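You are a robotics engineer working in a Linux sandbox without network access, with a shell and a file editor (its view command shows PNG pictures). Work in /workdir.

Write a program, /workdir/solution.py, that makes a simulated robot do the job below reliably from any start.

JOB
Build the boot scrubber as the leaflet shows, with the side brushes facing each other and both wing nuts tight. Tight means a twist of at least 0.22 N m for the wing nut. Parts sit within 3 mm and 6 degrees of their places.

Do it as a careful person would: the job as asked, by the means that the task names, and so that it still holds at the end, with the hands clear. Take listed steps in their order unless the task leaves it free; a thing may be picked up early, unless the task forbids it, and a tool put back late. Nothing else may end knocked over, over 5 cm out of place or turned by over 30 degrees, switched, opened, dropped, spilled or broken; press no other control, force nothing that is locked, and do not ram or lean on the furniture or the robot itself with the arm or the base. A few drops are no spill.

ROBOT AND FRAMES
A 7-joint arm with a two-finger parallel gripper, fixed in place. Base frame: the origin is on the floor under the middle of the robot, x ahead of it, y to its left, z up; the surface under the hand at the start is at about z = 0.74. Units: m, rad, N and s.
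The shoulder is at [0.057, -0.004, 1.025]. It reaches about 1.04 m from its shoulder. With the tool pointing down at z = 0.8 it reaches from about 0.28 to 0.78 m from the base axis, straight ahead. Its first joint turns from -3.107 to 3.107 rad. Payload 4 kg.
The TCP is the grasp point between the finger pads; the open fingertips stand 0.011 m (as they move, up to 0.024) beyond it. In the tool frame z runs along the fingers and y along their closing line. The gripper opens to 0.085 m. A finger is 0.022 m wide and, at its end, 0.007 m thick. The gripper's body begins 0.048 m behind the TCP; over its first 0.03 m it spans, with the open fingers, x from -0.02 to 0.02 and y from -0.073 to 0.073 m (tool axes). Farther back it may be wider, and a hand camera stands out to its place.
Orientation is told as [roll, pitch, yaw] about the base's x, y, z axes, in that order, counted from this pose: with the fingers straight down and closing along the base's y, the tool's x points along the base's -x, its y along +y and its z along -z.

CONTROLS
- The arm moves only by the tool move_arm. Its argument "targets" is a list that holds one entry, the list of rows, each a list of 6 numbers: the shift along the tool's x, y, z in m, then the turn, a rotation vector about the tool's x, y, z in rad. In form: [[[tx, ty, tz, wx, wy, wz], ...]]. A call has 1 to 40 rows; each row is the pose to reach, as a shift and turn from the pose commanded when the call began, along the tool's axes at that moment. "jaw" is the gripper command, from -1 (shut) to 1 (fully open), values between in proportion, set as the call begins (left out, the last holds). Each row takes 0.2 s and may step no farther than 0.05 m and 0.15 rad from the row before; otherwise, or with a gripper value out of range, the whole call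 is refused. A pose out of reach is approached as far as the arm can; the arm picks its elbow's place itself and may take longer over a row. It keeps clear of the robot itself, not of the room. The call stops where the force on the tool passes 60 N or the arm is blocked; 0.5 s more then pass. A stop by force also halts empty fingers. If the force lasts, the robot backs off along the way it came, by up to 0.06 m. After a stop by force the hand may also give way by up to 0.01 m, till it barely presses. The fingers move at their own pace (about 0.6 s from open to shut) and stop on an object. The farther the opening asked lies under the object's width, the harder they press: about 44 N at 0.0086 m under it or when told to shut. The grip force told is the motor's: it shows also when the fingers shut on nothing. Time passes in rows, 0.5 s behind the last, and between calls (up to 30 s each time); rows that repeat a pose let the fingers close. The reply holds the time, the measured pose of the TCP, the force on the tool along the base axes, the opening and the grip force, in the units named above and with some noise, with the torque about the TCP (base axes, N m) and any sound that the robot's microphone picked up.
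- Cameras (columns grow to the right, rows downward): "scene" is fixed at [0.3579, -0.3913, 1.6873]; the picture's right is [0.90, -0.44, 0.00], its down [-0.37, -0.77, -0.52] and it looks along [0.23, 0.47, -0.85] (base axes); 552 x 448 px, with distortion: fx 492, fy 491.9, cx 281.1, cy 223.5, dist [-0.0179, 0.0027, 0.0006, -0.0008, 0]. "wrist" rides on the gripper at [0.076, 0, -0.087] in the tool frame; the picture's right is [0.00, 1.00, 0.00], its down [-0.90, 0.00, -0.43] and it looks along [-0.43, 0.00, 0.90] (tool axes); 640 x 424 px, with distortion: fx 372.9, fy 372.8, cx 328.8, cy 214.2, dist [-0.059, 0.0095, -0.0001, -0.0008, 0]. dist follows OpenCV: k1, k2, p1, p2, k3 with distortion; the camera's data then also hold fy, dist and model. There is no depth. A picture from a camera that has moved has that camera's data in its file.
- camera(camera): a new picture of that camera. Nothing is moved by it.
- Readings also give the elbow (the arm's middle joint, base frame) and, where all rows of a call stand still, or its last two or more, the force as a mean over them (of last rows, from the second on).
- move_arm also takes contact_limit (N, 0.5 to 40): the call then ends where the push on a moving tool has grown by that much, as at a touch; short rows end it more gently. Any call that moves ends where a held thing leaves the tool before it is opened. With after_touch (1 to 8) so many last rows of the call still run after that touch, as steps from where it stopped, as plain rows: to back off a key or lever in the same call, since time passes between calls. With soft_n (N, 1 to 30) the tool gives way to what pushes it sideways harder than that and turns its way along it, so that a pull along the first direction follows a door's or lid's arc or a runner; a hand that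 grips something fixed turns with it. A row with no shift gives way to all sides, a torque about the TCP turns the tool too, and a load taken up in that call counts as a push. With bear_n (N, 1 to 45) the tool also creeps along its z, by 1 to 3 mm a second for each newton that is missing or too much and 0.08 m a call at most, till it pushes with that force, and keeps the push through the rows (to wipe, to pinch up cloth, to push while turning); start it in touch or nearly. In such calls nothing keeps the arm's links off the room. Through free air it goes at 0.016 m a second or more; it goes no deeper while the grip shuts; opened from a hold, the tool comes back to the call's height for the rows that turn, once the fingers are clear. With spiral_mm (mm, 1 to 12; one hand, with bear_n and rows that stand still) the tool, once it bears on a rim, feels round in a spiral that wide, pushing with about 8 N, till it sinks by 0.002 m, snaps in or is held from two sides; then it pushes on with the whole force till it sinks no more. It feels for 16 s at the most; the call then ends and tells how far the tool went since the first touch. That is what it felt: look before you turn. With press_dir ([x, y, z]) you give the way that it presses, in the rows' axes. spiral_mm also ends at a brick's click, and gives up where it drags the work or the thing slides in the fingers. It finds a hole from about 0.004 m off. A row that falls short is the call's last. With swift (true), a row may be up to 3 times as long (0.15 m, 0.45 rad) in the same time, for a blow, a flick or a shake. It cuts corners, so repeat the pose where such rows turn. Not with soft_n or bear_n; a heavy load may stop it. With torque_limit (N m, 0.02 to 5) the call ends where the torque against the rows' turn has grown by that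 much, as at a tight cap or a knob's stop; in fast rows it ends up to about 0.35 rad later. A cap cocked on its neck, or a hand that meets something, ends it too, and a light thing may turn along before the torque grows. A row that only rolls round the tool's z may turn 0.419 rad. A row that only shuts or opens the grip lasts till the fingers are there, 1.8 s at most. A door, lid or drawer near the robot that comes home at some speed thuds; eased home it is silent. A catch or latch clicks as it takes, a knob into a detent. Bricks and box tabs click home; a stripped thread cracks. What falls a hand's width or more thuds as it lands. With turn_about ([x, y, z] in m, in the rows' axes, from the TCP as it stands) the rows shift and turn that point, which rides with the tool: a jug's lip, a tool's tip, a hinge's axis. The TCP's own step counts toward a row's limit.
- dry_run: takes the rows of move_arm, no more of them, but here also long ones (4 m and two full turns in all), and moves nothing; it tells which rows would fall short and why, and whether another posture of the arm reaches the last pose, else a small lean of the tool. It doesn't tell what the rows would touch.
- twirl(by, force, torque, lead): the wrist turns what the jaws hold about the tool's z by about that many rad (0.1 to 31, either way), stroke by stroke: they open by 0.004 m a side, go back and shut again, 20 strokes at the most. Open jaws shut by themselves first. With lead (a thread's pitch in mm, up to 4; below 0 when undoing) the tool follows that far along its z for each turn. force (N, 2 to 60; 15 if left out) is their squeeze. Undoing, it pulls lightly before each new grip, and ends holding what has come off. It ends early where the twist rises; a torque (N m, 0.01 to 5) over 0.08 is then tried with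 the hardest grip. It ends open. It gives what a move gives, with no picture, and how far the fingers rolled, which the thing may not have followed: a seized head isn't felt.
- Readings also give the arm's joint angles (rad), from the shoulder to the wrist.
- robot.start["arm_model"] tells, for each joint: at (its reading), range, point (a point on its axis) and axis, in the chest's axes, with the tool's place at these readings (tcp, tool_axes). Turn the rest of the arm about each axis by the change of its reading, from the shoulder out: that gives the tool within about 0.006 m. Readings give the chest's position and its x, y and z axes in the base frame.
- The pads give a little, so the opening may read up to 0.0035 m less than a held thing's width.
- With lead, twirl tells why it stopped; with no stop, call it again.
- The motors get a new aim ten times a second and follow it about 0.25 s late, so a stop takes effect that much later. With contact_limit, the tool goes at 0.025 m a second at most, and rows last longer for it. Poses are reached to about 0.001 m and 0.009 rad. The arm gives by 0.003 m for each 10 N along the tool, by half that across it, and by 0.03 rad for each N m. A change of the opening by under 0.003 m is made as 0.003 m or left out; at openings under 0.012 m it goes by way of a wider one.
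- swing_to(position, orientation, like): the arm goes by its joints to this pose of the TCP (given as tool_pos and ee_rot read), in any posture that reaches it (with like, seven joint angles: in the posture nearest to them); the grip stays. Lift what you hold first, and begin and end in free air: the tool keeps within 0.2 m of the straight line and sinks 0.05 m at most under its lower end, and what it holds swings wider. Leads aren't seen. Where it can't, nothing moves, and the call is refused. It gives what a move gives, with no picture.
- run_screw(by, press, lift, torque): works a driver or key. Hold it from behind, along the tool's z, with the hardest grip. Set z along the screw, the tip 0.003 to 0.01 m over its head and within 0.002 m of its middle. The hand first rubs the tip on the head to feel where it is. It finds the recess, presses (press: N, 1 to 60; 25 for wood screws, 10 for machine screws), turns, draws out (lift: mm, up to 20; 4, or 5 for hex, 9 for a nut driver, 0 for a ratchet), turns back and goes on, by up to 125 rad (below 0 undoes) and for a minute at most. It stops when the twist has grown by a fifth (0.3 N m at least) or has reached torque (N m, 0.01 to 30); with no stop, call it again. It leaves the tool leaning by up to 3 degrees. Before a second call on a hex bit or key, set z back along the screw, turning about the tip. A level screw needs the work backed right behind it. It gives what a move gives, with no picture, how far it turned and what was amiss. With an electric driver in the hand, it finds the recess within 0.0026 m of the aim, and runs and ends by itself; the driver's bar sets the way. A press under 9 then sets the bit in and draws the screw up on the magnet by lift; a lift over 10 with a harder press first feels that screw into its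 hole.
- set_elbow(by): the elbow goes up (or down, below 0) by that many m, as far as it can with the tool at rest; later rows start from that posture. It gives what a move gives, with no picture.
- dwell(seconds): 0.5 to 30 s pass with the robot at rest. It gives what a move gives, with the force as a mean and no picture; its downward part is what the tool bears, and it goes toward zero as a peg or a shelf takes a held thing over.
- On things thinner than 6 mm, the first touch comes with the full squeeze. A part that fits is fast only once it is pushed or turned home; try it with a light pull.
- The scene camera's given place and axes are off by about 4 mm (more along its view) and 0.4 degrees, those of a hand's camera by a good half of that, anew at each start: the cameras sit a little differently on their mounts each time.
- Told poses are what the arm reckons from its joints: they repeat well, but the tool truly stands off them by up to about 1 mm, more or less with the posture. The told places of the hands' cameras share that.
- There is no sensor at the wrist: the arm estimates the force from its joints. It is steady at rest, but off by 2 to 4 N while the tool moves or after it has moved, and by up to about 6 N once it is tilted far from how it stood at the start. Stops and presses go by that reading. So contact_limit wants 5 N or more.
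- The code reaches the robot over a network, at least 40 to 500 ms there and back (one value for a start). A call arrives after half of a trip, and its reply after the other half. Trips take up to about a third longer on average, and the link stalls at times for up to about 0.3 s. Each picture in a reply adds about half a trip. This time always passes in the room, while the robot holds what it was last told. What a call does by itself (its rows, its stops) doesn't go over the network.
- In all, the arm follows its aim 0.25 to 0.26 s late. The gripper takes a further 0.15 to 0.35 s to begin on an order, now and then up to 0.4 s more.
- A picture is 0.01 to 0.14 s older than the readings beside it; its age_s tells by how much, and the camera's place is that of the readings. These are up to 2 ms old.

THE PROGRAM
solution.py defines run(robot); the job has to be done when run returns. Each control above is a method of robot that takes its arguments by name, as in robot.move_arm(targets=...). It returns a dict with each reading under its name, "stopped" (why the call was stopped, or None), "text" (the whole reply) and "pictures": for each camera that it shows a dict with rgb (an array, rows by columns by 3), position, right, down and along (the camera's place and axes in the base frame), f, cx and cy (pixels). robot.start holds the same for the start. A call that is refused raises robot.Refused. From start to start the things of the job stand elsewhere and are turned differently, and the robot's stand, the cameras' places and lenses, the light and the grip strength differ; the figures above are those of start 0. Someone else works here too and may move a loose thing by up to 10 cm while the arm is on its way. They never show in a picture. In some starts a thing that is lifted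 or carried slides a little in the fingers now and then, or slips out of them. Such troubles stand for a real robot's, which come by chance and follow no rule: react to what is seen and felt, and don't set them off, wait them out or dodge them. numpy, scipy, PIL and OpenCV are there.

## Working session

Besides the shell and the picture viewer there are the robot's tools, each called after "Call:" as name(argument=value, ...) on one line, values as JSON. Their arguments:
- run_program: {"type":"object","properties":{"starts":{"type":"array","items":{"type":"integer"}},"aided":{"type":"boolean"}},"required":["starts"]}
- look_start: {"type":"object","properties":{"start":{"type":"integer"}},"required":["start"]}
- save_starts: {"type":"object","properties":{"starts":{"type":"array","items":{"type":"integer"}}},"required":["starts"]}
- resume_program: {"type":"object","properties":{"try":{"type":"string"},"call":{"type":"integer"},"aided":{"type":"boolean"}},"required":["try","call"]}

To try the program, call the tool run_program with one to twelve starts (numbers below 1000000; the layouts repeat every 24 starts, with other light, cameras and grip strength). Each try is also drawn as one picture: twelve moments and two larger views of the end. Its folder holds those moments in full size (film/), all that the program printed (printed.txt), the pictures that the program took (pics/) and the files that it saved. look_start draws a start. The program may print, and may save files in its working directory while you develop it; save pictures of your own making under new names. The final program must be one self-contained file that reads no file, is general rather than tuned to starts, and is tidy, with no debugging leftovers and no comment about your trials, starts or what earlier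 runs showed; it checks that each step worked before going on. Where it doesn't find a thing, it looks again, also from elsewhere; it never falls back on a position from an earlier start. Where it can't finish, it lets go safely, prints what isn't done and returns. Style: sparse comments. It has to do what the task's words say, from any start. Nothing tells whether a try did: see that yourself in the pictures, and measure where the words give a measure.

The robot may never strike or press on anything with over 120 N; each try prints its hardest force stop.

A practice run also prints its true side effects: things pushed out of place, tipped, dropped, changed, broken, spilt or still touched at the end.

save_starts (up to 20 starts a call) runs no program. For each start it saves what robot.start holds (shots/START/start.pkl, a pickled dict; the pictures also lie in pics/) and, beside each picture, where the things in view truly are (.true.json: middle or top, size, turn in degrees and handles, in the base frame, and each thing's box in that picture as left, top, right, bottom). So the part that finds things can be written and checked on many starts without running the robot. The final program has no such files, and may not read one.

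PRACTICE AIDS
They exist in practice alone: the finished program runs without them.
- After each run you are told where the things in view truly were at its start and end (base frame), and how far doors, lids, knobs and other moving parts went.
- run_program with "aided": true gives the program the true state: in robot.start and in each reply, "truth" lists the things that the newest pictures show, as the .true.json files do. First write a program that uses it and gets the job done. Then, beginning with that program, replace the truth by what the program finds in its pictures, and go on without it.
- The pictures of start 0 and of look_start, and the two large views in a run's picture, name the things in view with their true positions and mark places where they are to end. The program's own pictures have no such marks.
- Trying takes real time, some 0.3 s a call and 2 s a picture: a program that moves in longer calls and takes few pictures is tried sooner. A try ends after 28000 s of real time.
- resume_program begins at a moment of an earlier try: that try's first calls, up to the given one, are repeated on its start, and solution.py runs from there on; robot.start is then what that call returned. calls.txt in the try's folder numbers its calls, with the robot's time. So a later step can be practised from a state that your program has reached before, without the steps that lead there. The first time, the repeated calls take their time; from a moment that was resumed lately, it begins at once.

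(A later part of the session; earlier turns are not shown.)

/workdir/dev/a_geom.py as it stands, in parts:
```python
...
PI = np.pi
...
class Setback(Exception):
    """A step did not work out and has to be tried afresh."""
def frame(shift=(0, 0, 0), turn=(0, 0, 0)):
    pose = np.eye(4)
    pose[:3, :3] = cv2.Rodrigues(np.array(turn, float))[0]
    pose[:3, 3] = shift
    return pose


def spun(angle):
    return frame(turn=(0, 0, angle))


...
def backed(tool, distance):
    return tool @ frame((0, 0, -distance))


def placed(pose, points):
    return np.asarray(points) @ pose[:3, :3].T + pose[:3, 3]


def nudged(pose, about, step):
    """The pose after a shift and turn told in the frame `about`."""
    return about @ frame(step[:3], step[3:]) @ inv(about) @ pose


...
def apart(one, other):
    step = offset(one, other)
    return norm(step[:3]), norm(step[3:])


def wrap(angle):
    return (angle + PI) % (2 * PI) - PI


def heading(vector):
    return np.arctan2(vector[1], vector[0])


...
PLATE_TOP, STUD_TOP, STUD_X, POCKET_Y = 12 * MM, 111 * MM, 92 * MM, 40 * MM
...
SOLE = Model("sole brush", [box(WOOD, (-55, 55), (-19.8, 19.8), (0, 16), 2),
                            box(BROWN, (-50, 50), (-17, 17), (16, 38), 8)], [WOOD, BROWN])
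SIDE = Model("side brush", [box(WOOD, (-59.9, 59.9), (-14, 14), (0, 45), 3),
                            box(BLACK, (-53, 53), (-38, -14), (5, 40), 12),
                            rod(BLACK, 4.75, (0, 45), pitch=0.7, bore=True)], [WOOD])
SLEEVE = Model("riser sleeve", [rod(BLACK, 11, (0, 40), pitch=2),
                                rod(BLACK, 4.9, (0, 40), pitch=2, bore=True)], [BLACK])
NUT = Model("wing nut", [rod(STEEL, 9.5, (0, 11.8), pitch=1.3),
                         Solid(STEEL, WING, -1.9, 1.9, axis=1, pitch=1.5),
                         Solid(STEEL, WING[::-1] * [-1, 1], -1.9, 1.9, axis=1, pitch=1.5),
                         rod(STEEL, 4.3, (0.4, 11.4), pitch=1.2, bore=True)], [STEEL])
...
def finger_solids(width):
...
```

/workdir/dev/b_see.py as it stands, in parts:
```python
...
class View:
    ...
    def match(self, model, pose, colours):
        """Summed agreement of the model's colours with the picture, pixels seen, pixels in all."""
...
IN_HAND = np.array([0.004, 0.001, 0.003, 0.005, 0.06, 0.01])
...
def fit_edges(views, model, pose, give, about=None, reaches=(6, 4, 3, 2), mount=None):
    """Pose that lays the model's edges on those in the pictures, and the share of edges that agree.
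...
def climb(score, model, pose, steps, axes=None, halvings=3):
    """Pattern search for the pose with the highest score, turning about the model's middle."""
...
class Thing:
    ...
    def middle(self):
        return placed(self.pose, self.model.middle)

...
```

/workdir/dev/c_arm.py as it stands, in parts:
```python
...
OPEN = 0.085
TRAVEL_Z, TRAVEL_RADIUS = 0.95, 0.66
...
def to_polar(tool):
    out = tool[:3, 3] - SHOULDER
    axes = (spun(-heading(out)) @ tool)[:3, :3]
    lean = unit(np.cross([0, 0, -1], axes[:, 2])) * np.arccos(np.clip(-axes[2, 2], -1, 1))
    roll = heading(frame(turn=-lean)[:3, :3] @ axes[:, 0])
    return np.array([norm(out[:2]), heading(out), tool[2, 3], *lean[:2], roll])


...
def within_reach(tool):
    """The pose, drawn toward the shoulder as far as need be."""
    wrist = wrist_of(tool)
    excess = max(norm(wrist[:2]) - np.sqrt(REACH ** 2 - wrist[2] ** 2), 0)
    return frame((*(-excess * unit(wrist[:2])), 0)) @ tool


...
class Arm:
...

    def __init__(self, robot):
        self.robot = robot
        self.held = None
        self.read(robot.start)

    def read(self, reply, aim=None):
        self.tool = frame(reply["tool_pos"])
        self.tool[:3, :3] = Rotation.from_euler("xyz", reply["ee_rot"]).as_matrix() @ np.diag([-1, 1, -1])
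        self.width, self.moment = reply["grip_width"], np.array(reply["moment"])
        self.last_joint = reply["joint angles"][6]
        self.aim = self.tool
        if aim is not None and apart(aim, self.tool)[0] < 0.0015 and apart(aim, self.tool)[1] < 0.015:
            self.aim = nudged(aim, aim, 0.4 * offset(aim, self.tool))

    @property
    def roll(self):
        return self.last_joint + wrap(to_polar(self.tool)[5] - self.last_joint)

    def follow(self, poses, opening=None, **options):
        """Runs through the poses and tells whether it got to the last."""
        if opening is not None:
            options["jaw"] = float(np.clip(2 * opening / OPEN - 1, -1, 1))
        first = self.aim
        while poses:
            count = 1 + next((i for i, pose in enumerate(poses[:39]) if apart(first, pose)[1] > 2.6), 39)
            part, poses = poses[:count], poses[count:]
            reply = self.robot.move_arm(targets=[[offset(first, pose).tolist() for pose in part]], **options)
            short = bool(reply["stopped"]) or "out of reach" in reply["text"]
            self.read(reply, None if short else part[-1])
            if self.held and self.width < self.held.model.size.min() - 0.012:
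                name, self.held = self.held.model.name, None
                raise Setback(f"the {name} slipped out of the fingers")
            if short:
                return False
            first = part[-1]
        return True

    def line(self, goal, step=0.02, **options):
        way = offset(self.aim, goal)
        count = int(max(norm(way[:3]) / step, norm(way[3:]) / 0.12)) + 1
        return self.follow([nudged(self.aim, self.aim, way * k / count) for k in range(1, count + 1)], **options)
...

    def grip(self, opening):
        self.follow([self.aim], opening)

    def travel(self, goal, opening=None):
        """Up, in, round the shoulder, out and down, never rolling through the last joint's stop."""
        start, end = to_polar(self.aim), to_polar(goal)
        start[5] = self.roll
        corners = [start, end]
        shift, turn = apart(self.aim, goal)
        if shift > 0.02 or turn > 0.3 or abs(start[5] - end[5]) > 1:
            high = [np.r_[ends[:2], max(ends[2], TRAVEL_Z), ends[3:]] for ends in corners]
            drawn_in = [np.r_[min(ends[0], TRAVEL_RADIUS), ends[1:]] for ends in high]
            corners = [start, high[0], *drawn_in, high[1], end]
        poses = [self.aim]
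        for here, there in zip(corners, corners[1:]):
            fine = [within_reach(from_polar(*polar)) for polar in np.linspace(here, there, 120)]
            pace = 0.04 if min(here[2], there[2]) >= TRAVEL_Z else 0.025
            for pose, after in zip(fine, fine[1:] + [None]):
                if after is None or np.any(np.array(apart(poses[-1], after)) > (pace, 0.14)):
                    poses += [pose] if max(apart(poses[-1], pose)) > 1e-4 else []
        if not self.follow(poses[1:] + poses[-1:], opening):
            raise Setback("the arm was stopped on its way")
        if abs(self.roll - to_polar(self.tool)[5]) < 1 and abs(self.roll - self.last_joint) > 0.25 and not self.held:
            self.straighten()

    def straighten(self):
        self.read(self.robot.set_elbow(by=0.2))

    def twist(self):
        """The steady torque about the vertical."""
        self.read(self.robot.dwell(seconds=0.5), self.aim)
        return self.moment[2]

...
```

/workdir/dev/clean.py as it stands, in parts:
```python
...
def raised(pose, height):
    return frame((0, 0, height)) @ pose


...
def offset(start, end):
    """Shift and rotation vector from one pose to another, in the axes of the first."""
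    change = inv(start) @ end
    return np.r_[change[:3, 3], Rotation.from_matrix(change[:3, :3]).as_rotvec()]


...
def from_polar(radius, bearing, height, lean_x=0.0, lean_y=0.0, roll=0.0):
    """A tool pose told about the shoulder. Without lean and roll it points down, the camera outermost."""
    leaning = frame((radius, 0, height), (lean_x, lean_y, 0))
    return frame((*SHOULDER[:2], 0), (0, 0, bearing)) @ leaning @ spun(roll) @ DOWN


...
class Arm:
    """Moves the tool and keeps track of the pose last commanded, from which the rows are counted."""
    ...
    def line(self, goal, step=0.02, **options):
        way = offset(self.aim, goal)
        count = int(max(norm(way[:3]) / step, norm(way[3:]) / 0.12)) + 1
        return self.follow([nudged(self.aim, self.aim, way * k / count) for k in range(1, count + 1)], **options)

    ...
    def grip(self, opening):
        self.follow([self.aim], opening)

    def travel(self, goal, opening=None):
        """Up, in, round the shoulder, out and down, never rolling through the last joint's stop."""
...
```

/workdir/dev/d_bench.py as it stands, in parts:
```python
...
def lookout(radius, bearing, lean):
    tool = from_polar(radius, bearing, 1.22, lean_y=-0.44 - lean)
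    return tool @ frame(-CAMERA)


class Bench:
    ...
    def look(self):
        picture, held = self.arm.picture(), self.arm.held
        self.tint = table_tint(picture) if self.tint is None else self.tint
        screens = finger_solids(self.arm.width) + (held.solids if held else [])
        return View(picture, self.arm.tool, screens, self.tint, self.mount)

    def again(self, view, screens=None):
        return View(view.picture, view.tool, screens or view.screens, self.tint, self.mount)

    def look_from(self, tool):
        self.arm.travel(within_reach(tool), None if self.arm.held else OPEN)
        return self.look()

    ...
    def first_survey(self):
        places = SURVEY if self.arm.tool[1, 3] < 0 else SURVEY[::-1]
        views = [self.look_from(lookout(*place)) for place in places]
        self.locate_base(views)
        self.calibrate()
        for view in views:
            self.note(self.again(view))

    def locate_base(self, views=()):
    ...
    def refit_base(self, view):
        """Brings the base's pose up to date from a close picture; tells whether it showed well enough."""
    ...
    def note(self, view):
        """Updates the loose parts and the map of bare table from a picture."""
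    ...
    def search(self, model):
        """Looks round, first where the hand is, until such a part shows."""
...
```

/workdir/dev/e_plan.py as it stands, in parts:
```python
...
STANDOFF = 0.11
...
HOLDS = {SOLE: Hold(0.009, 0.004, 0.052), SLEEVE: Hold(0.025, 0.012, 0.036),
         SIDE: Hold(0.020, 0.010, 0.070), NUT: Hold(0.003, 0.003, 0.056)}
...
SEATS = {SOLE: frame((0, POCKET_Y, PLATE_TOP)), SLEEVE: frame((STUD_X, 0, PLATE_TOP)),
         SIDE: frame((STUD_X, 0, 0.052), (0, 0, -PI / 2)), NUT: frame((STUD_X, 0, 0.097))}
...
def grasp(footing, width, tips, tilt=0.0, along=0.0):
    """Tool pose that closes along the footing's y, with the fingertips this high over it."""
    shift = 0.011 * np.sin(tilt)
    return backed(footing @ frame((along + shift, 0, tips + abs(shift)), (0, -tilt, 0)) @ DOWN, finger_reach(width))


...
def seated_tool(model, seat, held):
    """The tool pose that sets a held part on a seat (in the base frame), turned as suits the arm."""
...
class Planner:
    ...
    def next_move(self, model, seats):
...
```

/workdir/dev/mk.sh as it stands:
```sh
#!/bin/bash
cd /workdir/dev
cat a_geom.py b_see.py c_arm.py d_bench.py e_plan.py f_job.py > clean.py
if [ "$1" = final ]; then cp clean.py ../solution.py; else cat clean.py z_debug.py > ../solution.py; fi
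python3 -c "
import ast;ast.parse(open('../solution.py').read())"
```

```bash
cd /workdir/runs/011_start0; grep -v '   \. ' log.txt | cut -c1-220; tail -22 log.txt | cut -c1-260
```

```text
[3]   look 1
[5]   look 2
[7]   look 3
[9]   look 4
[11]   look 5
[11] LOCATE [567.6, 193.7, 740.0] yaw 96.3 tilt 0.0
[13]   look 6
[15]   look 7
[17] EXTRA out of reach, approached as far as the arm can: row 1
[18]   look 8
[20] EXTRA out of reach, approached as far as the arm can: row 1
[21]   look 9
[21] CAL [2.1, -1.4, 1.7, -1.6, 0.3, -0.1] [569.0, 192.1, 740.0] yaw 96.3 tilt 0.0 err [-0.0, 0.1, 0.5] tyaw 96.0 ttilt 0
[21]   loose riser sleeve [603.8, 379.1, 740.0] yaw -126.0 tilt 0.0 26 err [-0.2, 0.1, 0.0] tyaw 13.0 ttilt 0
[21]   loose riser sleeve [559.9, -42.2, 740.0] yaw 122.4 tilt 0.0 25 err [-0.1, -0.2, 0.0] tyaw 61.0 ttilt 0
[21]   loose side brush [765.8, 419.9, 740.0] yaw -109.2 tilt 0.0 22 err [-0.5, 0.8, 0.5] tyaw -19.0 ttilt 0
[21]   loose wing nut [777.6, 318.5, 740.0] yaw -34.1 tilt 0.0 21 err [-0.4, -0.5, 0.0] tyaw -34.0 ttilt 0
[21]   loose wing nut [736.9, 53.7, 740.0] yaw -113.4 tilt 0.0 20 err [0.9, -0.3, 0.0] tyaw -115.0 ttilt 0
[21]   loose sole brush [656.0, -26.5, 740.0] yaw 1.2 tilt 0.0 20 err [-0.0, -0.5, 0.0] tyaw 1.0 ttilt 0
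[21]   loose side brush [688.4, -229.5, 740.0] yaw -24.1 tilt 0.0 18 err [-0.5, 0.5, 0.5] tyaw 66.0 ttilt 0
[21]   loose sole brush [642.5, 519.9, 740.0] yaw 89.0 tilt 0.0 15 err [0.5, -0.1, 0.0] tyaw 89.0 ttilt 0
[21] PLAN sole brush seat at [656.0, -26.5, 740.0] yaw 1.2 tilt 0.0 20 err [-0.0, -0.5, 0.0] tyaw 1.0 ttilt 0 polar [0.6, -0.04, 0.77, 0.0, 0.0, 0.07] open 0.066 0.0s
[23]   look 10
[23] PLAN sole brush seat at [655.1, -26.4, 740.0] yaw 1.8 tilt 0.0 27 err [-0.9, -0.4, 0.0] tyaw 1.0 ttilt 0 polar [0.6, -0.04, 0.77, 0.0, 0.0, 0.08] open 0.066 0.0s
[31]   look 11
[31] HOLD sole brush 0.6969261946664681 mid [0.6, -0.3, -0.7] turn [-0.0, -0.9, -0.0] err [-0.1, 0.2, 0.8] tyaw 96.0 ttilt 0
[31] BASE True [568.9, 192.0, 739.9] yaw 96.3 tilt 0.0 share 0.65 [0.99, 0.46]
[39]   look 12
[39] BASE True [568.9, 192.2, 740.1] yaw 96.3 tilt 0.0 share 0.69 [0.9, 0.85]
[39] PLAN sole brush spot [503.1, 404.6, 740.0] yaw 42.4 tilt 0.0 at [642.5, 519.9, 740.0] yaw 89.0 tilt 0.0 13 err [0.5, -0.1, 0.0] tyaw 89.0 ttilt 0 polar [0.77, 0.71, 0.77, 0.19, -0.17, 0.85] open 0.066 0.1s
[41]   look 13
[41] PLAN sole brush spot [503.1, 404.6, 740.0] yaw -137.6 tilt 0.0 at [642.0, 519.2, 740.0] yaw -90.7 tilt 0.0 28 err [-0.0, -0.8, 0.0] tyaw 89.0 ttilt 0 polar [0.76, 0.71, 0.77, 0.19, -0.16, 0.85] open 0.066 0.1s
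[49]   look 14
[49] HOLD sole brush 0.6875 mid [-0.8, 0.2, 2.3] turn [0.0, -0.5, -0.1] err [-0.1, -0.7, -2.8] tyaw 42.0 ttilt 1
[53] PLAN sole brush seat at [503.1, 404.6, 740.0] yaw -137.6 tilt 0.0 0 err [0.1, -1.4, -90.0] tyaw 42.0 ttilt 1 polar [0.6, 0.74, 0.77, 0.0, 0.0, -0.0] open 0.066 0.0s
[55]   look 15
[55] PLAN sole brush seat at [503.5, 405.2, 740.0] yaw -137.5 tilt 0.0 24 err [0.5, 0.2, 0.0] tyaw 42.0 ttilt 0 polar [0.6, 0.74, 0.77, 0.0, 0.0, 0.0] open 0.066 0.0s
[62] EXTRA heard: thud
[63]   look 16
[63] HOLD sole brush 0.6501049779199162 mid [4.8, 3.2, 70.4] turn [-0.3, -3.9, 0.1] err [2.8, 5.8, 49.5] tyaw 96.0 ttilt 0
[63] BASE True [568.8, 191.8, 739.8] yaw 96.2 tilt 0.0 share 0.63 [0.83, 0.53]
[64] EXTRA stopped in row 1: the held thing left the tool; the commanded pose is now the measured one
[64] SETBACK the sole brush slipped out of the fingers
[64] END 131 s
[51]    . move 3 {'contact_limit': 7} p [486.3, 389.7, 768.5] r [0.0, 0.258, -2.403] F [0.8, 1.0, 1.0] Mz 0.08 w 0.04 44.3 q 0.019 0.031
[52]    . move 1 {'jaw': 0.5} p [486.1, 389.4, 768.0] r [0.0, 0.258, -2.403] F [0.2, 0.8, -0.1] Mz 0.02 w 0.064 0.1 q 0.019 0.031
[53]    . move 4  p [474.5, 379.5, 826.0] r [0.0, 0.258, -2.403] F [1.9, 1.0, -0.7] Mz -0.09 w 0.064 0.1 q 0.021 0.024
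[53] PLAN sole brush seat at [503.1, 404.6, 740.0] yaw -137.6 tilt 0.0 0 err [0.1, -1.4, -90.0] tyaw 42.0 ttilt 1 polar [0.6, 0.74, 0.77, 0.0, 0.0, -0.0] open 0.066 0.0s
[54]    . move 11 {'jaw': 1.0} p [503.4, 404.7, 881.1] r [0.005, 0.002, -2.4] F [1.1, 2.1, 0.7] Mz 0.14 w 0.0848 0.1 q 0.052 0.024
[55]   look 15
[55] PLAN sole brush seat at [503.5, 405.2, 740.0] yaw -137.5 tilt 0.0 24 err [0.5, 0.2, 0.0] tyaw 42.0 ttilt 0 polar [0.6, 0.74, 0.77, 0.0, 0.0, 0.0] open 0.066 0.0s
[56]    . move 1 {'jaw': 0.55} p [503.1, 405.3, 861.7] r [-0.003, -0.002, -2.4] F [2.0, 1.8, -1.9] Mz 0.09 w 0.066 0.1 q 0.045 0.03
[57]    . move 5 {'contact_limit': 12} p [502.9, 405.2, 771.0] r [-0.003, -0.002, -2.4] F [0.3, 0.8, 0.1] Mz 0.1 w 0.066 0.0 q 0.037 0.031
[58]    . move 1  p [504.2, 404.9, 771.4] r [-0.003, 0.0, -2.4] F [-0.2, 0.8, -0.6] Mz -0.03 w 0.066 0.0 q 0.037 0.033
[59]    . move 1  p [503.1, 405.3, 771.4] r [0.005, 0.003, -2.399] F [-0.4, 1.0, -0.3] Mz 0.11 w 0.066 0.0 q 0.042 0.026
[60]    . move 1  p [503.2, 405.3, 771.4] r [0.005, 0.003, -2.399] F [-0.4, 1.0, -0.5] Mz 0.11 w 0.066 0.1 q 0.042 0.026
[61]    . move 1 {'jaw': -1.0} p [503.6, 405.1, 770.9] r [-0.002, 0.002, -2.4] F [-0.3, 0.8, -0.2] Mz 0.03 w 0.04 43.8 q 0.038 0.031
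[62]    . move 18  p [608.8, 196.6, 903.3] r [0.003, 0.0, -1.462] F [1.5, 1.9, -0.8] Mz 0.1 w 0.0356 2.9 q -0.159 1.258 heard: thud
[62] EXTRA heard: thud
[63]   look 16
[63] HOLD sole brush 0.6501049779199162 mid [4.8, 3.2, 70.4] turn [-0.3, -3.9, 0.1] err [2.8, 5.8, 49.5] tyaw 96.0 ttilt 0
[63] BASE True [568.8, 191.8, 739.8] yaw 96.2 tilt 0.0 share 0.63 [0.83, 0.53]
[64]    . move 4  p [608.6, 196.8, 908.4] r [0.003, 0.0, -1.462] F [2.0, 1.1, -0.8] Mz 0.15 w 0.0 35.6 q -0.159 1.258 stopped in row 1: the held thing left the tool; the commanded pose is now the measured one
[64] EXTRA stopped in row 1: the held thing left the tool; the commanded pose is now the measured one
[64] SETBACK the sole brush slipped out of the fingers
[64] END 131 s
```

```bash
cd /workdir/runs/011_start0; grep '   \. ' log.txt | head -32 | cut -c1-200; tail -3 calls.txt
```

```text
[1]    . move 22 {'jaw': 1.0} p [468.7, -124.4, 1106.4] r [-0.075, 0.398, 2.653] F [-0.1, 0.0, -2.2] Mz -0.05 w 0.0852 0.1 q -0.171 -0.171
[2]    . move 3 {'jaw': 1.0} p [474.2, -110.0, 1109.5] r [0.0, 0.438, 2.883] F [-0.4, 0.2, -2.2] Mz -0.01 w 0.0852 0.1 q -0.183 0.014
[4]    . move 10 {'jaw': 1.0} p [682.7, -278.3, 1105.5] r [0.002, 0.56, 2.719] F [2.3, -1.8, 0.8] Mz -0.13 w 0.0852 0.1 q -0.134 -0.063
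[6]    . move 15 {'jaw': 1.0} p [726.2, 142.6, 1105.8] r [-0.005, 0.56, -2.937] F [1.1, -1.3, -2.0] Mz -0.1 w 0.0852 0.1 q -0.319 -0.143
[8]    . move 15 {'jaw': 1.0} p [514.2, 506.9, 1105.6] r [0.002, 0.562, -2.301] F [1.0, -0.8, -2.5] Mz 0.0 w 0.0852 0.0 q -0.454 -0.204
[10]    . move 9 {'jaw': 1.0} p [411.2, 244.4, 1109.3] r [0.002, 0.443, -2.526] F [3.1, 1.6, -1.5] Mz -0.05 w 0.0852 0.1 q -0.45 0.038
[12]    . move 22 {'jaw': 1.0} p [567.0, 193.6, 949.8] r [-0.002, 0.003, 1.409] F [1.7, 2.6, -0.4] Mz 0.08 w 0.0852 0.1 q 0.003 -2.098
[14]    . move 13 {'jaw': 1.0} p [567.9, 192.8, 1020.0] r [-0.002, 0.0, 2.807] F [1.0, 2.3, -2.4] Mz 0.06 w 0.0852 0.0 q -0.342 -0.831
[16]    . move 15 {'jaw': 1.0} p [567.6, 193.9, 919.7] r [0.001, -0.002, -1.979] F [0.7, 0.3, 1.2] Mz 0.2 w 0.0852 0.1 q -0.658 0.461
[17]    . set_  {'by': 0.2} p [566.9, 194.1, 919.6] r [0.002, -0.002, -1.978] F [0.9, 0.7, -1.3] Mz -0.01 w 0.0852 0.1 q -0.372 0.609 out of reach, approached as far as the arm can: row 1
[19]    . move 14 {'jaw': 1.0} p [568.5, 193.0, 969.6] r [-0.003, -0.002, -0.578] F [0.7, 1.8, -1.2] Mz -0.01 w 0.0852 0.1 q -0.71 1.878
[20]    . set_  {'by': 0.2} p [568.1, 193.4, 970.5] r [-0.003, -0.002, -0.58] F [1.4, 2.4, -1.7] Mz 0.19 w 0.0852 0.1 q -0.387 2.026 out of reach, approached as far as the arm can: row 1
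[22]    . move 24 {'jaw': 1.0} p [656.2, -25.7, 879.5] r [-0.009, -0.003, -3.117] F [1.6, 1.9, 0.1] Mz 0.11 w 0.0852 0.0 q 0.213 0.187
[24]    . move 1 {'jaw': 0.55} p [655.5, -26.5, 861.6] r [0.004, 0.004, -3.108] F [1.4, 2.2, -0.6] Mz 0.08 w 0.066 0.0 q 0.213 0.192
[25]    . move 5 {'contact_limit': 12} p [655.0, -27.1, 771.0] r [0.004, 0.002, -3.108] F [2.1, 2.1, -1.4] Mz 0.0 w 0.066 0.1 q 0.188 0.206
[26]    . move 1  p [655.1, -27.2, 771.4] r [0.004, 0.004, -3.108] F [2.1, 2.2, -1.2] Mz 0.01 w 0.066 0.0 q 0.188 0.206
[27]    . move 1  p [654.8, -25.8, 771.5] r [-0.002, -0.005, -3.109] F [2.5, 1.2, -1.6] Mz 0.11 w 0.066 0.1 q 0.187 0.206
[28]    . move 1  p [654.8, -25.8, 771.4] r [-0.002, -0.005, -3.109] F [2.3, 1.3, -1.5] Mz 0.11 w 0.066 0.0 q 0.187 0.206
[29]    . move 1 {'jaw': -1.0} p [655.3, -26.3, 771.5] r [-0.002, -0.005, -3.114] F [2.5, 0.7, -1.6] Mz 0.17 w 0.04 43.4 q 0.188 0.202
[30]    . move 23  p [529.3, 187.3, 901.5] r [-0.002, -0.004, -1.466] F [0.2, 2.3, 0.0] Mz 0.15 w 0.04 44.0 q -0.197 1.187
[32]    . move 6  p [529.7, 186.1, 794.0] r [0.002, 0.004, -1.458] F [2.2, 2.0, 2.9] Mz 0.02 w 0.04 43.4 q -0.157 1.183
[33]    . move 1  p [530.4, 186.7, 794.0] r [-0.007, 0.009, -1.459] F [1.7, 2.6, 2.6] Mz -0.05 w 0.04 43.6 q -0.164 1.19
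[34]    . move 1  p [530.1, 186.5, 794.3] r [-0.005, 0.009, -1.459] F [2.2, 2.6, 2.4] Mz 0.03 w 0.04 43.4 q -0.164 1.19
[35]    . move 1 {'contact_limit': 7} p [529.6, 187.0, 783.9] r [0.003, 0.004, -1.459] F [1.7, 2.2, 6.4] Mz 0.06 w 0.04 43.2 q -0.154 1.176
[36]    . move 1 {'jaw': 0.22} p [529.3, 187.2, 783.8] r [0.003, 0.002, -1.459] F [1.8, 2.6, 1.8] Mz 0.18 w 0.052 0.0 q -0.154 1.175
[37]    . move 7  p [530.3, 185.3, 917.8] r [0.002, 0.014, -1.459] F [0.7, 1.7, -1.4] Mz 0.08 w 0.052 0.0 q -0.211 1.215
[38]    . move 1 {'jaw': 1.0} p [530.4, 185.4, 917.6] r [0.002, 0.014, -1.459] F [0.7, 1.6, -1.4] Mz 0.08 w 0.0848 0.1 q -0.211 1.216
[40]    . move 16 {'jaw': 1.0} p [641.5, 469.7, 873.4] r [-0.005, 0.25, -1.592] F [2.4, 0.2, -0.5] Mz 0.14 w 0.0848 0.1 q -0.229 0.929
[42]    . move 1 {'jaw': 0.55} p [640.9, 473.7, 855.2] r [0.002, 0.248, -1.581] F [3.1, 0.5, -2.6] Mz 0.19 w 0.066 0.0 q -0.227 0.934
[43]    . move 5 {'contact_limit': 12} p [641.8, 496.2, 767.9] r [0.0, 0.246, -1.581] F [1.8, 0.8, -1.0] Mz 0.11 w 0.066 0.1 q -0.22 0.934
[44]    . move 1  p [642.0, 496.2, 768.8] r [0.002, 0.248, -1.581] F [1.8, 0.9, -0.9] Mz 0.1 w 0.066 0.0 q -0.22 0.934
[45]    . move 1  p [642.0, 496.2, 768.7] r [0.002, 0.248, -1.581] F [1.8, 0.7, -0.8] Mz 0.1 w 0.066 0.0 q -0.22 0.934
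62 115.6 s move_arm
63 115.7 s camera
64 116.5 s move_arm
```

```bash
cd /workdir/dev; cat clean.py > ../solution.py; cat >> ../solution.py <<'E'

def run(robot):
    a = Arm(robot); log = open('log.txt', 'w')
    read = a.read
    def pure(reply, aim=None):
        read(reply, None)
        if aim is not None: a.aim = aim
    a.read = pure; a.straighten = lambda: None
    rng = np.random.default_rng(1)
    def show(tag): 
        print(tag, np.round((a.tool[:3,3]-a.aim[:3,3])*1e3,1), np.round(offset(a.aim,a.tool)[3:]*1e3), file=log)
    for k in range(10):
        g = from_polar(rng.uniform(.4,.66), rng.uniform(-.5,.9), 0.95, roll=rng.uniform(-2,2))
        a.travel(g); show('travel')
        a.line(raised(g,-0.03)); show('  down')
        a.line(raised(g,-0.06), contact_limit=10); show('  slow')
        if k < 4:
            a.grip(0.03 + 0.02*(k%2)); show('  grip')
E
```

```text
(no output)
```

Call:
run_program(starts=[0], aided=true)

```text
start 0: the program ran to its end; ended at 70 s after 34 calls; force stops 0; side effects: none; picture: runs/012_start0/film.png
truly, at the start (base frame, m): scrubber base middle [0.569, 0.192, 0.795], turned 96.0 degrees; sole brush middle [0.642, 0.52, 0.759], turned 89.0 degrees; riser sleeve middle [0.604, 0.379, 0.76], turned 13.0 degrees; side brush middle [0.755, 0.423, 0.762], turned -19.0 degrees; sole brush middle [0.656, -0.026, 0.759], turned 1.0 degrees; riser sleeve middle [0.56, -0.042, 0.76], turned 61.0 degrees; side brush middle [0.684, -0.241, 0.762], turned 66.0 degrees; wing nut middle [0.778, 0.319, 0.751], turned -34.0 degrees; wing nut middle [0.736, 0.054, 0.751], turned -115.0 degrees
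truly, at the end (base frame, m): scrubber base middle [0.569, 0.192, 0.795], turned 96.0 degrees; sole brush middle [0.642, 0.52, 0.759], turned 89.0 degrees; riser sleeve middle [0.604, 0.379, 0.76], turned 13.0 degrees; side brush middle [0.755, 0.423, 0.762], turned -19.0 degrees; sole brush middle [0.656, -0.026, 0.759], turned 1.0 degrees; riser sleeve middle [0.56, -0.042, 0.76], turned 61.0 degrees; side brush middle [0.684, -0.241, 0.762], turned 66.0 degrees; wing nut middle [0.778, 0.319, 0.751], turned -34.0 degrees; wing nut middle [0.736, 0.054, 0.751], turned -115.0 degrees
```

```bash
cd /workdir/runs; cat 012_start0/log.txt
```

```text
travel [0.3 0.3 0.1] [0. 0. 1.]
  down [ 0.1 -0.2 -0.2] [-2. -0.  1.]
  slow [-0.1 -0.  -0.3] [0. 0. 1.]
  grip [-0.2 -0.1 -0.3] [0. 0. 1.]
travel [ 0.2 -0.1 -0.2] [ 2.  4. -1.]
  down [-0.6 -0.1 -0.5] [ 0.  4. -1.]
  slow [ 0.2  0.4 -0.6] [ 0.  4. -1.]
  grip [ 0.2  0.3 -0.7] [ 2.  4. -1.]
travel [-0.2  0.2  0.3] [ 1.  2. -4.]
  down [-0.2 -0.9 -0.4] [ 2. -0. -3.]
  slow [ 0.2  0.2 -0.4] [ 2. -0. -3.]
  grip [ 0.1  0.4 -0.5] [ 2. -0. -3.]
travel [-0.7 -0.2 -0.1] [-5.  0. -1.]
  down [-0.2  0.2 -0.6] [-3. -2. -1.]
  slow [-0.2 -0.1 -0.2] [-3. -2.  1.]
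  grip [-0.2 -0.1 -0.2] [-3. -0.  1.]
travel [-0.2 -0.3 -0.4] [ 0. -2.  3.]
  down [ 0.3 -0.1 -0.6] [ 0. -2.  2.]
  slow [-0.3 -0.1 -0.3] [ 0. -2.  2.]
travel [ 0.2 -0.1  0. ] [-0. -4. -2.]
  down [ 0.4  0.3 -0.2] [-2. -4. -3.]
  slow [ 0.  -0.3 -0.3] [-2. -4. -3.]
travel [-0.1 -0.5  0.2] [-0. -4. -1.]
  down [-0.6  0.5 -0.5] [ 2. -4. -1.]
  slow [0.5 0.2 0. ] [-0. -4. -1.]
travel [-0.1  0.2  0.1] [-2.  0. -2.]
  down [ 0.2 -0.   0.1] [-2. -2. -2.]
  slow [ 0.2  0.2 -0.2] [-2. -2. -2.]
travel [0.2 0.4 0.9] [-2.  3. -1.]
  down [-0.6  0.3 -0.4] [-2.  1. -1.]
  slow [ 0.4 -0.2 -0.6] [-2.  1. -1.]
travel [-0.2 -0.3  0.7] [-5. -0.  4.]
  down [-0.1  0.4  0. ] [ 0.  0. -3.]
  slow [ 0.1  0.1 -0.3] [-2. -2. -3.]
```

```bash
cd /workdir/dev; python3 - <<'E'
s=open('c_arm.py').read()
i=s.index('    def __init__(self, robot):'); j=s.index('    def grip(')
s=s[:i]+'''    def __init__(self, robot):
        self.robot = robot
        self.held = None
        self.read(robot.start)

    def read(self, reply, aim=None):
        """Takes in a reply. The aim is drawn toward the measured pose, the less the longer it has held good."""
        self.tool = frame(reply["tool_pos"])
        self.tool[:3, :3] = Rotation.from_euler("xyz", reply["ee_rot"]).as_matrix() @ np.diag([-1, 1, -1])
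        self.width, self.moment = reply["grip_width"], np.array(reply["moment"])
        self.last_joint = reply["joint angles"][6]
        if aim is None:
            self.aim, self.age = self.tool, 1
        else:
            self.age += 1
            miss = offset(aim, self.tool)
            gains = np.where(np.abs(miss) > np.repeat([0.0018, 0.015], 3), 1, max(1 / self.age, 0.12))
            self.aim = nudged(aim, aim, gains * miss)
        if self.held and (self.width < self.held_width - 0.004 or reply["grip_force"] < 5):
            name, self.held = self.held.model.name, None
            raise Setback(f"the {name} slipped out of the fingers")

    @property
    def roll(self):
        return self.last_joint + wrap(to_polar(self.tool)[5] - self.last_joint)

    def follow(self, poses, opening=None, **options):
        """Runs through the poses and tells whether it got to the last."""
        if opening is not None:
            options["jaw"] = float(np.clip(2 * opening / OPEN - 1, -1, 1))
        first = self.aim
        while poses:
            count = 1 + next((i for i, pose in enumerate(poses[:39]) if apart(first, pose)[1] > 2.6), 39)
            part, poses = poses[:count], poses[count:]
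            reply = self.robot.move_arm(targets=[[offset(first, pose).tolist() for pose in part]], **options)
            if reply["stopped"] or "out of reach" in reply["text"]:
                aim = None
                if "on the row's line" in reply["text"]:
                    way = offset(first, part[-1])
                    gone = placed(inv(first), reply["tool_pos"]) @ way[:3] / (way[:3] @ way[:3])
                    aim = nudged(first, first, gone * way)
                self.read(reply, aim)
                return False
            first = part[-1]
            self.read(reply, first)
        return True

    def line(self, goal, step=0.02, **options):
        way = offset(self.aim, goal)
        count = int(max(norm(way[:3]) / step, norm(way[3:]) / 0.12)) + 1
        return self.follow([nudged(self.aim, self.aim, way * k / count) for k in range(1, count + 1)], **options)

    def reach(self, goal, **options):
        if not self.line(goal, **options):
            raise Setback("the arm was stopped on its way")

    def rise(self, height):
        self.line(within_reach(raised(self.aim, max(height - self.aim[2, 3], 0))))

'''+s[j:]
s=s.replace('''        if abs(self.roll - to_polar(self.tool)[5]) < 1 and abs(self.roll - self.last_joint) > 0.25 and not self.held:
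            self.straighten()

    def straighten(self):
        self.read(self.robot.set_elbow(by=0.2))
''','''        if apart(self.tool, poses[-1])[0] > 0.004:
            self.reach(poses[-1])
''')
s=s.replace("self.held = None\n        self.read(robot.start)","self.held, self.held_width = None, 0.0\n        self.read(robot.start)")
open('c_arm.py','w').write(s)
E
cat > f_job.py <<'E'
# ---------------------------------------------------------------- the job

TIGHT = 0.4


class Job:
    def __init__(self, robot):
        self.arm = Arm(robot)
        self.bench = Bench(self.arm)
        self.planner = Planner(self.bench)

    def open_seats(self, model):
        taken = [thing.pose[:3, 3] for thing in self.bench.fitted if thing.model is model]
        seats = [spun(turn) @ SEATS[model] for turn in (0, PI)]
        return [seat for seat in seats if all(norm(seat[:3, 3] - place) > 0.03 for place in taken)]

    def step(self, model):
        bench = self.bench
        if not any(thing.model is model for thing in bench.loose):
            bench.search(model)
        plan = self.take(lambda: self.planner.next_move(model, self.open_seats(model)))
        if plan.seat is None:
            self.set_down(plan.spot)
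        else:
            self.fit(plan.seat)

    def take(self, planning):
        """Looks at the part from close by until the plan stands, then grasps it."""
        arm, bench = self.arm, self.bench
        plan = planning()
        for _ in range(5):
            bench.note(bench.look_from(backed(plan.tool, STANDOFF)))
            before, plan = plan, planning()
            shift, turn = apart(before.tool, plan.tool)
            if shift < 0.015 and turn < 0.25:
                break
        else:
            raise Setback("the part is never where it was expected")
        model = plan.thing.model
        arm.reach(backed(plan.tool, STANDOFF - 0.02), opening=plan.opening)
        if not arm.line(plan.tool, contact_limit=12):
            raise Setback(f"the hand met something on its way to the {model.name}")
        arm.grip(0)
        bench.loose.remove(plan.thing)
        if not -0.005 < arm.width - model.size[1] < 0.003:
            raise Setback(f"the fingers did not close properly on the {model.name}")
        along, _, deep = offset(plan.tool, arm.tool)[:3]
        arm.held, arm.held_width = Thing(model, frame((-along, 0, -deep)) @ plan.held), arm.width
        return plan

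    def check_hold(self, view):
        """Finds how the held part sits in the fingers now."""
        held = self.arm.held
        view = self.bench.again(view, finger_solids(self.arm.width))
        pose = view.tool @ held.pose
        _, rough = climb(lambda pose: view.match(held.model, pose, view.colours)[0], held.model, pose,
                         (0.004, 0, 0.004, 0, 0.1, 0), axes=view.tool[:3, :3])
        fits = [fit_edges([view], held.model, start, IN_HAND, about=view.tool, reaches=(10, 6, 4, 3)) for start in (pose, rough)]
        pose, share = fits[1] if fits[1][1] > fits[0][1] + 0.05 else fits[0]
        held.pose = inv(view.tool) @ pose
        return share

    def let_go(self, opening):
        self.arm.held = None
        self.arm.grip(opening)

    def set_down(self, spot):
        arm, model = self.arm, self.arm.held.model
        goal = spot @ inv(arm.held.pose)
        self.check_hold(self.bench.look_from(raised(goal, 0.09)))
        goal = spot @ inv(arm.held.pose)
        arm.reach(raised(goal, 0.05))
        arm.line(raised(goal, -0.004), contact_limit=7)
        self.let_go(min(model.size[1] + 0.024, OPEN))
        self.bench.loose.append(Thing(model, spot))
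        arm.reach(backed(arm.aim, 0.06))

    def fit(self, seat):
        arm, bench, model = self.arm, self.bench, self.arm.held.model
        mouth = 0.02 if model is SOLE else STUD_TOP
        depth = {SOLE: -0.002, SLEEVE: 0.008, SIDE: -0.002, NUT: 0.003}[model]
        for attempt in range(4):
            goal = seated_tool(model, bench.base @ seat, arm.held.pose)
            view = bench.look_from(raised(goal, STUD_TOP + 0.02 - seat[2, 3]))
            self.check_hold(view)
            if not bench.refit_base(bench.again(view, finger_solids(arm.width) + arm.held.solids)):
                bench.locate_base()
                continue
            before, goal = goal, seated_tool(model, bench.base @ seat, arm.held.pose)
            if apart(before, goal)[0] > 0.008:
                continue
            arm.reach(raised(goal, mouth + 0.008 - seat[2, 3]))
            arm.line(raised(goal, depth), contact_limit=7)
            short = arm.tool[2, 3] - goal[2, 3]
            if short < {SOLE: 0.003, SLEEVE: 0.012, SIDE: 0.003, NUT: 0.0105}[model]:
                break
            arm.rise(goal[2, 3] + mouth + 0.015 - seat[2, 3])
        else:
            raise Setback(f"the {model.name} does not go onto its seat")
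        if model is NUT:
            self.screw(bench.base @ seat)
        else:
            self.let_go(HOLDS[model].release)
        arm.rise(0.92)
        bench.fitted.append(Thing(model, seat))
        bench.refit_base(bench.look())

    def screw(self, seat):
        """Runs the nut down by half turns until it resists."""
        arm = self.arm
        axis = frame((arm.tool @ arm.held.pose)[:3, 3])
        arm.held = None
        for stroke in range(24):
            start = arm.aim
            angles = np.linspace(0, -1.75 - arm.roll, 2 + int((1.75 + arm.roll) / 0.2))[1:]
            options = {"bear_n": 5} if stroke < 2 else {"torque_limit": 0.5}
            done = arm.follow([nudged(start, axis, [0, 0, 0, 0, 0, angle]) for angle in angles], **options)
            loaded = arm.twist() if not done else 0
            arm.grip(HOLDS[NUT].release)
            if not done and abs(loaded - arm.twist()) > TIGHT:
                return
            back = PI if arm.roll < -0.8 else 0
            tool = grasp(frame((*axis[:2, 3], seat[2, 3]), (0, 0, heading(arm.tool[:3, 0]))), NUT.size[1], 0.004)
            arm.follow([nudged(tool, axis, [0, 0, 0, 0, 0, angle]) for angle in np.linspace(0, back, 10)])
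            arm.grip(0)
        raise Setback("the wing nut does not get tight")

    def build(self):
        self.bench.first_survey()
        for model in SEATS:
            for _ in range(8):
                if self.open_seats(model):
                    try:
                        self.step(model)
                    except Setback as why:
                        if self.arm.held:
                            raise
                        self.arm.grip(OPEN if self.arm.width < 0.003 else min(self.arm.width + 0.01, OPEN))
                        self.arm.rise(TRAVEL_Z)
                        self.bench.note(self.bench.look_from(lookout(*to_polar(self.arm.tool)[:2], 0)))
                        if "slipped" in str(why) and not any(t.model is model and t.merit > 0 and norm(t.middle[:2] - self.arm.tool[:2, 3]) < 0.15 for t in self.bench.loose):
                            raise
        self.arm.travel(from_polar(0.45, 0, 1.05))


def run(robot):
    job = Job(robot)
    try:
        job.build()
    except Setback as why:
        print("Not done:", why)
E
./mk.sh
```

```text
(no output)
```

Call:
run_program(starts=[1,2,3,5], aided=true)

```text
start 1: the program ran to its end; ended at 689 s after 348 calls; force stops 0; side effects: none; picture: runs/013_start1/film.png
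truly, at the start (base frame, m): scrubber base middle [0.613, 0.119, 0.795], turned 175.0 degrees; sole brush middle [0.496, 0.463, 0.759], turned -131.0 degrees; riser sleeve middle [0.796, 0.215, 0.76], turned 137.0 degrees; side brush middle [0.405, 0.294, 0.762], turned -123.0 degrees; sole brush middle [0.412, 0.016, 0.759], turned 126.0 degrees; riser sleeve middle [0.786, 0.011, 0.76], turned 63.0 degrees; side brush middle [0.745, -0.197, 0.762], turned -38.0 degrees; wing nut middle [0.505, 0.341, 0.751], turned 123.0 degrees; wing nut middle [0.704, -0.069, 0.751], turned 157.0 degrees
truly, at the end (base frame, m): scrubber base middle [0.613, 0.119, 0.795], turned 174.0 degrees; sole brush middle [0.617, 0.159, 0.771], turned 174.0 degrees; side brush middle [0.692, 0.112, 0.814], turned -7.0 degrees; sole brush middle [0.61, 0.079, 0.771], turned 174.0 degrees; side brush middle [0.534, 0.126, 0.814], turned 174.0 degrees; wing nut middle [0.522, 0.128, 0.848], turned 35.0 degrees; wing nut middle [0.705, 0.11, 0.848], turned -143.0 degrees

start 2: the program ran to its end; ended at 777 s after 368 calls; force stops 0; side effects: none; picture: runs/013_start2/film.png
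truly, at the start (base frame, m): scrubber base middle [0.501, 0.119, 0.795], turned -169.0 degrees; sole brush middle [0.739, 0.432, 0.759], turned 41.0 degrees; riser sleeve middle [0.678, 0.158, 0.76], turned 47.0 degrees; side brush middle [0.531, 0.415, 0.762], turned -49.0 degrees; sole brush middle [0.623, -0.044, 0.759], turned -10.0 degrees; riser sleeve middle [0.739, 0.176, 0.76], turned 65.0 degrees; side brush middle [0.51, -0.156, 0.762], turned -11.0 degrees; wing nut middle [0.689, 0.292, 0.751], turned -83.0 degrees; wing nut middle [0.724, -0.162, 0.751], turned 44.0 degrees
truly, at the end (base frame, m): scrubber base middle [0.501, 0.119, 0.795], turned -169.0 degrees; sole brush middle [0.494, 0.159, 0.771], turned 11.0 degrees; side brush middle [0.579, 0.136, 0.814], turned 10.0 degrees; sole brush middle [0.509, 0.081, 0.771], turned 11.0 degrees; side brush middle [0.422, 0.105, 0.814], turned -169.0 degrees; wing nut middle [0.591, 0.137, 0.848], turned -146.0 degrees; wing nut middle [0.411, 0.102, 0.848], turned 33.0 degrees; leaflet middle [0.881, 0.077, 0.873], turned -89.0 degrees

start 3: the program ran to its end; ended at 79 s after 40 calls; force stops 0; side effects: none; picture: runs/013_start3/film.png
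truly, at the start (base frame, m): scrubber base middle [0.648, 0.232, 0.795], turned -79.0 degrees; sole brush middle [0.784, 0.495, 0.759], turned 13.0 degrees; riser sleeve middle [0.538, 0.414, 0.76], turned 168.0 degrees; side brush middle [0.671, 0.586, 0.762], turned 105.0 degrees; sole brush middle [0.649, 0.027, 0.759], turned -116.0 degrees; riser sleeve middle [0.504, 0.144, 0.76], turned 117.0 degrees; side brush middle [0.418, 0.132, 0.762], turned -31.0 degrees; wing nut middle [0.468, 0.365, 0.751], turned 154.0 degrees; wing nut middle [0.307, 0.09, 0.751], turned -163.0 degrees
truly, at the end (base frame, m): scrubber base middle [0.648, 0.232, 0.795], turned -79.0 degrees; sole brush middle [0.824, 0.565, 0.76], turned -133.0 degrees; riser sleeve middle [0.538, 0.414, 0.76], turned 168.0 degrees; side brush middle [0.671, 0.586, 0.762], turned 105.0 degrees; sole brush middle [0.609, 0.225, 0.771], turned -79.0 degrees; riser sleeve middle [0.504, 0.144, 0.76], turned 117.0 degrees; side brush middle [0.418, 0.132, 0.762], turned -31.0 degrees; wing nut middle [0.468, 0.365, 0.751], turned 154.0 degrees; wing nut middle [0.307, 0.09, 0.751], turned -163.0 degrees; leaflet middle [0.883, 0.225, 0.873], turned -90.0 degrees
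setback: the sole brush slipped out of the fingers
Not done: the sole brush slipped out of the fingers

start 5: the program ran to its end; ended at 84 s after 41 calls; force stops 0; side effects: none; picture: runs/013_start5/film.png
truly, at the start (base frame, m): scrubber base middle [0.647, 0.062, 0.795], turned 89.0 degrees; sole brush middle [0.678, 0.367, 0.759], turned -40.0 degrees; riser sleeve middle [0.701, 0.239, 0.76], turned -112.0 degrees; side brush middle [0.519, 0.586, 0.762], turned -159.0 degrees; sole brush middle [0.777, 0.22, 0.759], turned 101.0 degrees; riser sleeve middle [0.54, 0.39, 0.76], turned 72.0 degrees; side brush middle [0.457, 0.077, 0.762], turned 28.0 degrees; wing nut middle [0.586, 0.343, 0.751], turned 174.0 degrees; wing nut middle [0.567, -0.11, 0.751], turned 149.0 degrees
truly, at the end (base frame, m): scrubber base middle [0.647, 0.062, 0.795], turned 89.0 degrees; sole brush middle [0.607, 0.063, 0.771], turned 88.0 degrees; riser sleeve middle [0.701, 0.239, 0.76], turned -112.0 degrees; side brush middle [0.519, 0.586, 0.762], turned -159.0 degrees; sole brush middle [0.833, 0.207, 0.759], turned 86.0 degrees; riser sleeve middle [0.54, 0.39, 0.76], turned 72.0 degrees; side brush middle [0.457, 0.077, 0.762], turned 28.0 degrees; wing nut middle [0.586, 0.343, 0.751], turned 174.0 degrees; wing nut middle [0.567, -0.11, 0.751], turned 149.0 degrees; leaflet middle [0.952, 0.209, 0.873], turned -92.0 degrees
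setback: the sole brush slipped out of the fingers
Not done: the sole brush slipped out of the fingers
```

```bash
cd /workdir/runs; for d in 013*; do echo == $d; grep -E 'SETBACK|EXTRA h|END|Error|HOLD|BASE False' $d/log.txt | cut -c1-170; done
```

```text
== 013_start1
[26] HOLD sole brush 0.6144287363581304 mid [0.3, -0.5, -0.2] turn [0.0, -0.4, 0.1] err [-1.4, 0.6, 0.3] tyaw 175.0 ttilt 0
[38] HOLD sole brush 0.656821261961621 mid [-0.5, -0.2, -0.2] turn [-0.0, -1.5, 0.1] err [-0.6, 0.9, 0.6] tyaw 175.0 ttilt 0
[50] HOLD riser sleeve 0.7230173546794405 mid [0.4, -0.9, -1.6] turn [-0.0, -0.1, -0.0] err [-1.6, 0.5, 0.9] tyaw 147.0 ttilt 0
[61] HOLD riser sleeve 0.43053873492081923 mid [0.4, -0.3, -2.6] turn [0.0, 0.1, 0.0] err [-0.1, 0.7, 1.2] tyaw 115.0 ttilt 0
[73] HOLD riser sleeve 0.6341520264354639 mid [0.2, -0.5, -1.6] turn [0.0, 0.1, 0.0] err [-0.6, 0.5, 0.7] tyaw 59.0 ttilt 0
[84] HOLD riser sleeve 0.5915887488922418 mid [0.3, -0.5, -0.7] turn [0.1, -0.0, -0.0] err [-0.8, 1.0, 0.7] tyaw 60.0 ttilt 0
[96] HOLD side brush 0.9234618566206976 mid [1.7, -0.6, -1.2] turn [-0.0, 0.0, 0.1] err [-0.3, 0.9, 1.5] tyaw -5.0 ttilt 0
[101] HOLD side brush 0.9091385073478522 mid [-0.5, -0.0, 0.6] turn [-0.1, -0.0, 0.0] err [-0.4, -0.1, 1.0] tyaw -4.0 ttilt 0
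[106] HOLD side brush 0.9217212706343989 mid [0.7, -0.3, -0.1] turn [-0.1, -0.0, -0.0] err [-1.1, 0.3, 0.2] tyaw -5.0 ttilt 0
[118] HOLD side brush 0.8818260789237378 mid [-0.3, 0.4, -0.6] turn [-0.1, -0.1, 0.0] err [-0.5, 0.9, 0.4] tyaw 175.0 ttilt 1
[131] HOLD wing nut 0.43344609850218413 mid [-0.2, 1.1, -0.2] turn [-0.0, 1.2, 0.4] err [1.2, 0.2, -0.2] tyaw 88.0 ttilt 0
[230] HOLD wing nut 0.7401166035104912 mid [1.4, -1.0, -1.1] turn [0.0, 0.9, -0.1] err [-0.5, 0.6, 0.9] tyaw -90.0 ttilt 1
[348] END 1025 s
== 013_start2
[26] HOLD sole brush 0.5698597692012415 mid [-1.5, -1.3, 1.1] turn [0.0, -1.6, 0.2] err [-1.3, 0.8, -1.4] tyaw 11.0 ttilt 0
[38] HOLD sole brush 0.7446808510638298 mid [0.6, -0.5, 0.0] turn [-0.0, -1.2, 0.1] err [0.1, 0.6, 0.5] tyaw 32.0 ttilt 0
[49] HOLD sole brush 0.7050574335829481 mid [0.3, -0.7, -0.6] turn [-0.0, -1.4, 0.2] err [-1.0, 0.9, 1.0] tyaw 11.0 ttilt 0
[61] HOLD riser sleeve 0.5272596188850214 mid [0.1, -1.1, -1.8] turn [0.1, -0.3, -0.0] err [-0.3, 1.9, 1.5] tyaw 44.0 ttilt 1
[73] HOLD riser sleeve 0.7377834002249081 mid [0.1, -1.4, -1.1] turn [0.2, -0.2, 0.0] err [0.3, 1.1, 0.7] tyaw 40.0 ttilt 1
[86] HOLD side brush 0.9449077686055936 mid [2.6, 0.1, -0.6] turn [-0.0, 0.1, 0.2] err [-0.7, 1.9, 0.5] tyaw -169.0 ttilt 0
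[98] HOLD side brush 0.9344598359110386 mid [0.8, -0.0, -0.7] turn [-0.0, 0.3, 0.3] err [-0.9, 1.6, 0.0] tyaw 11.0 ttilt 0
[110] HOLD wing nut 0.6707082060714729 mid [0.5, -0.2, -1.0] turn [0.0, 0.6, -0.2] err [-1.2, 2.4, 0.9] tyaw -85.0 ttilt 0
[240] HOLD wing nut 0.7826378628904404 mid [0.0, 0.0, -0.1] turn [0.0, 0.9, -0.1] err [-0.4, 1.1, -0.2] tyaw 96.0 ttilt 0
[245] HOLD wing nut 0.8102346453753361 mid [0.6, 0.2, -0.9] turn [-0.0, -0.2, 0.7] err [-0.0, 1.1, 0.6] tyaw 95.0 ttilt 1
[368] END 1154 s
== 013_start3
[25] HOLD sole brush 0.7206894466729815 mid [-0.3, -0.2, 1.2] turn [0.0, -1.0, -0.0] err [-0.1, -0.6, -1.0] tyaw -79.0 ttilt 0
[36] SETBACK the sole brush slipped out of the fingers
[40] END 77 s
== 013_start5
[26] HOLD sole brush 0.6890981347707295 mid [-0.5, 0.7, 1.3] turn [-0.0, -0.0, 0.0] err [-0.3, 0.6, 0.9] tyaw 88.0 ttilt 0
[37] SETBACK the sole brush slipped out of the fingers
[41] END 87 s
```

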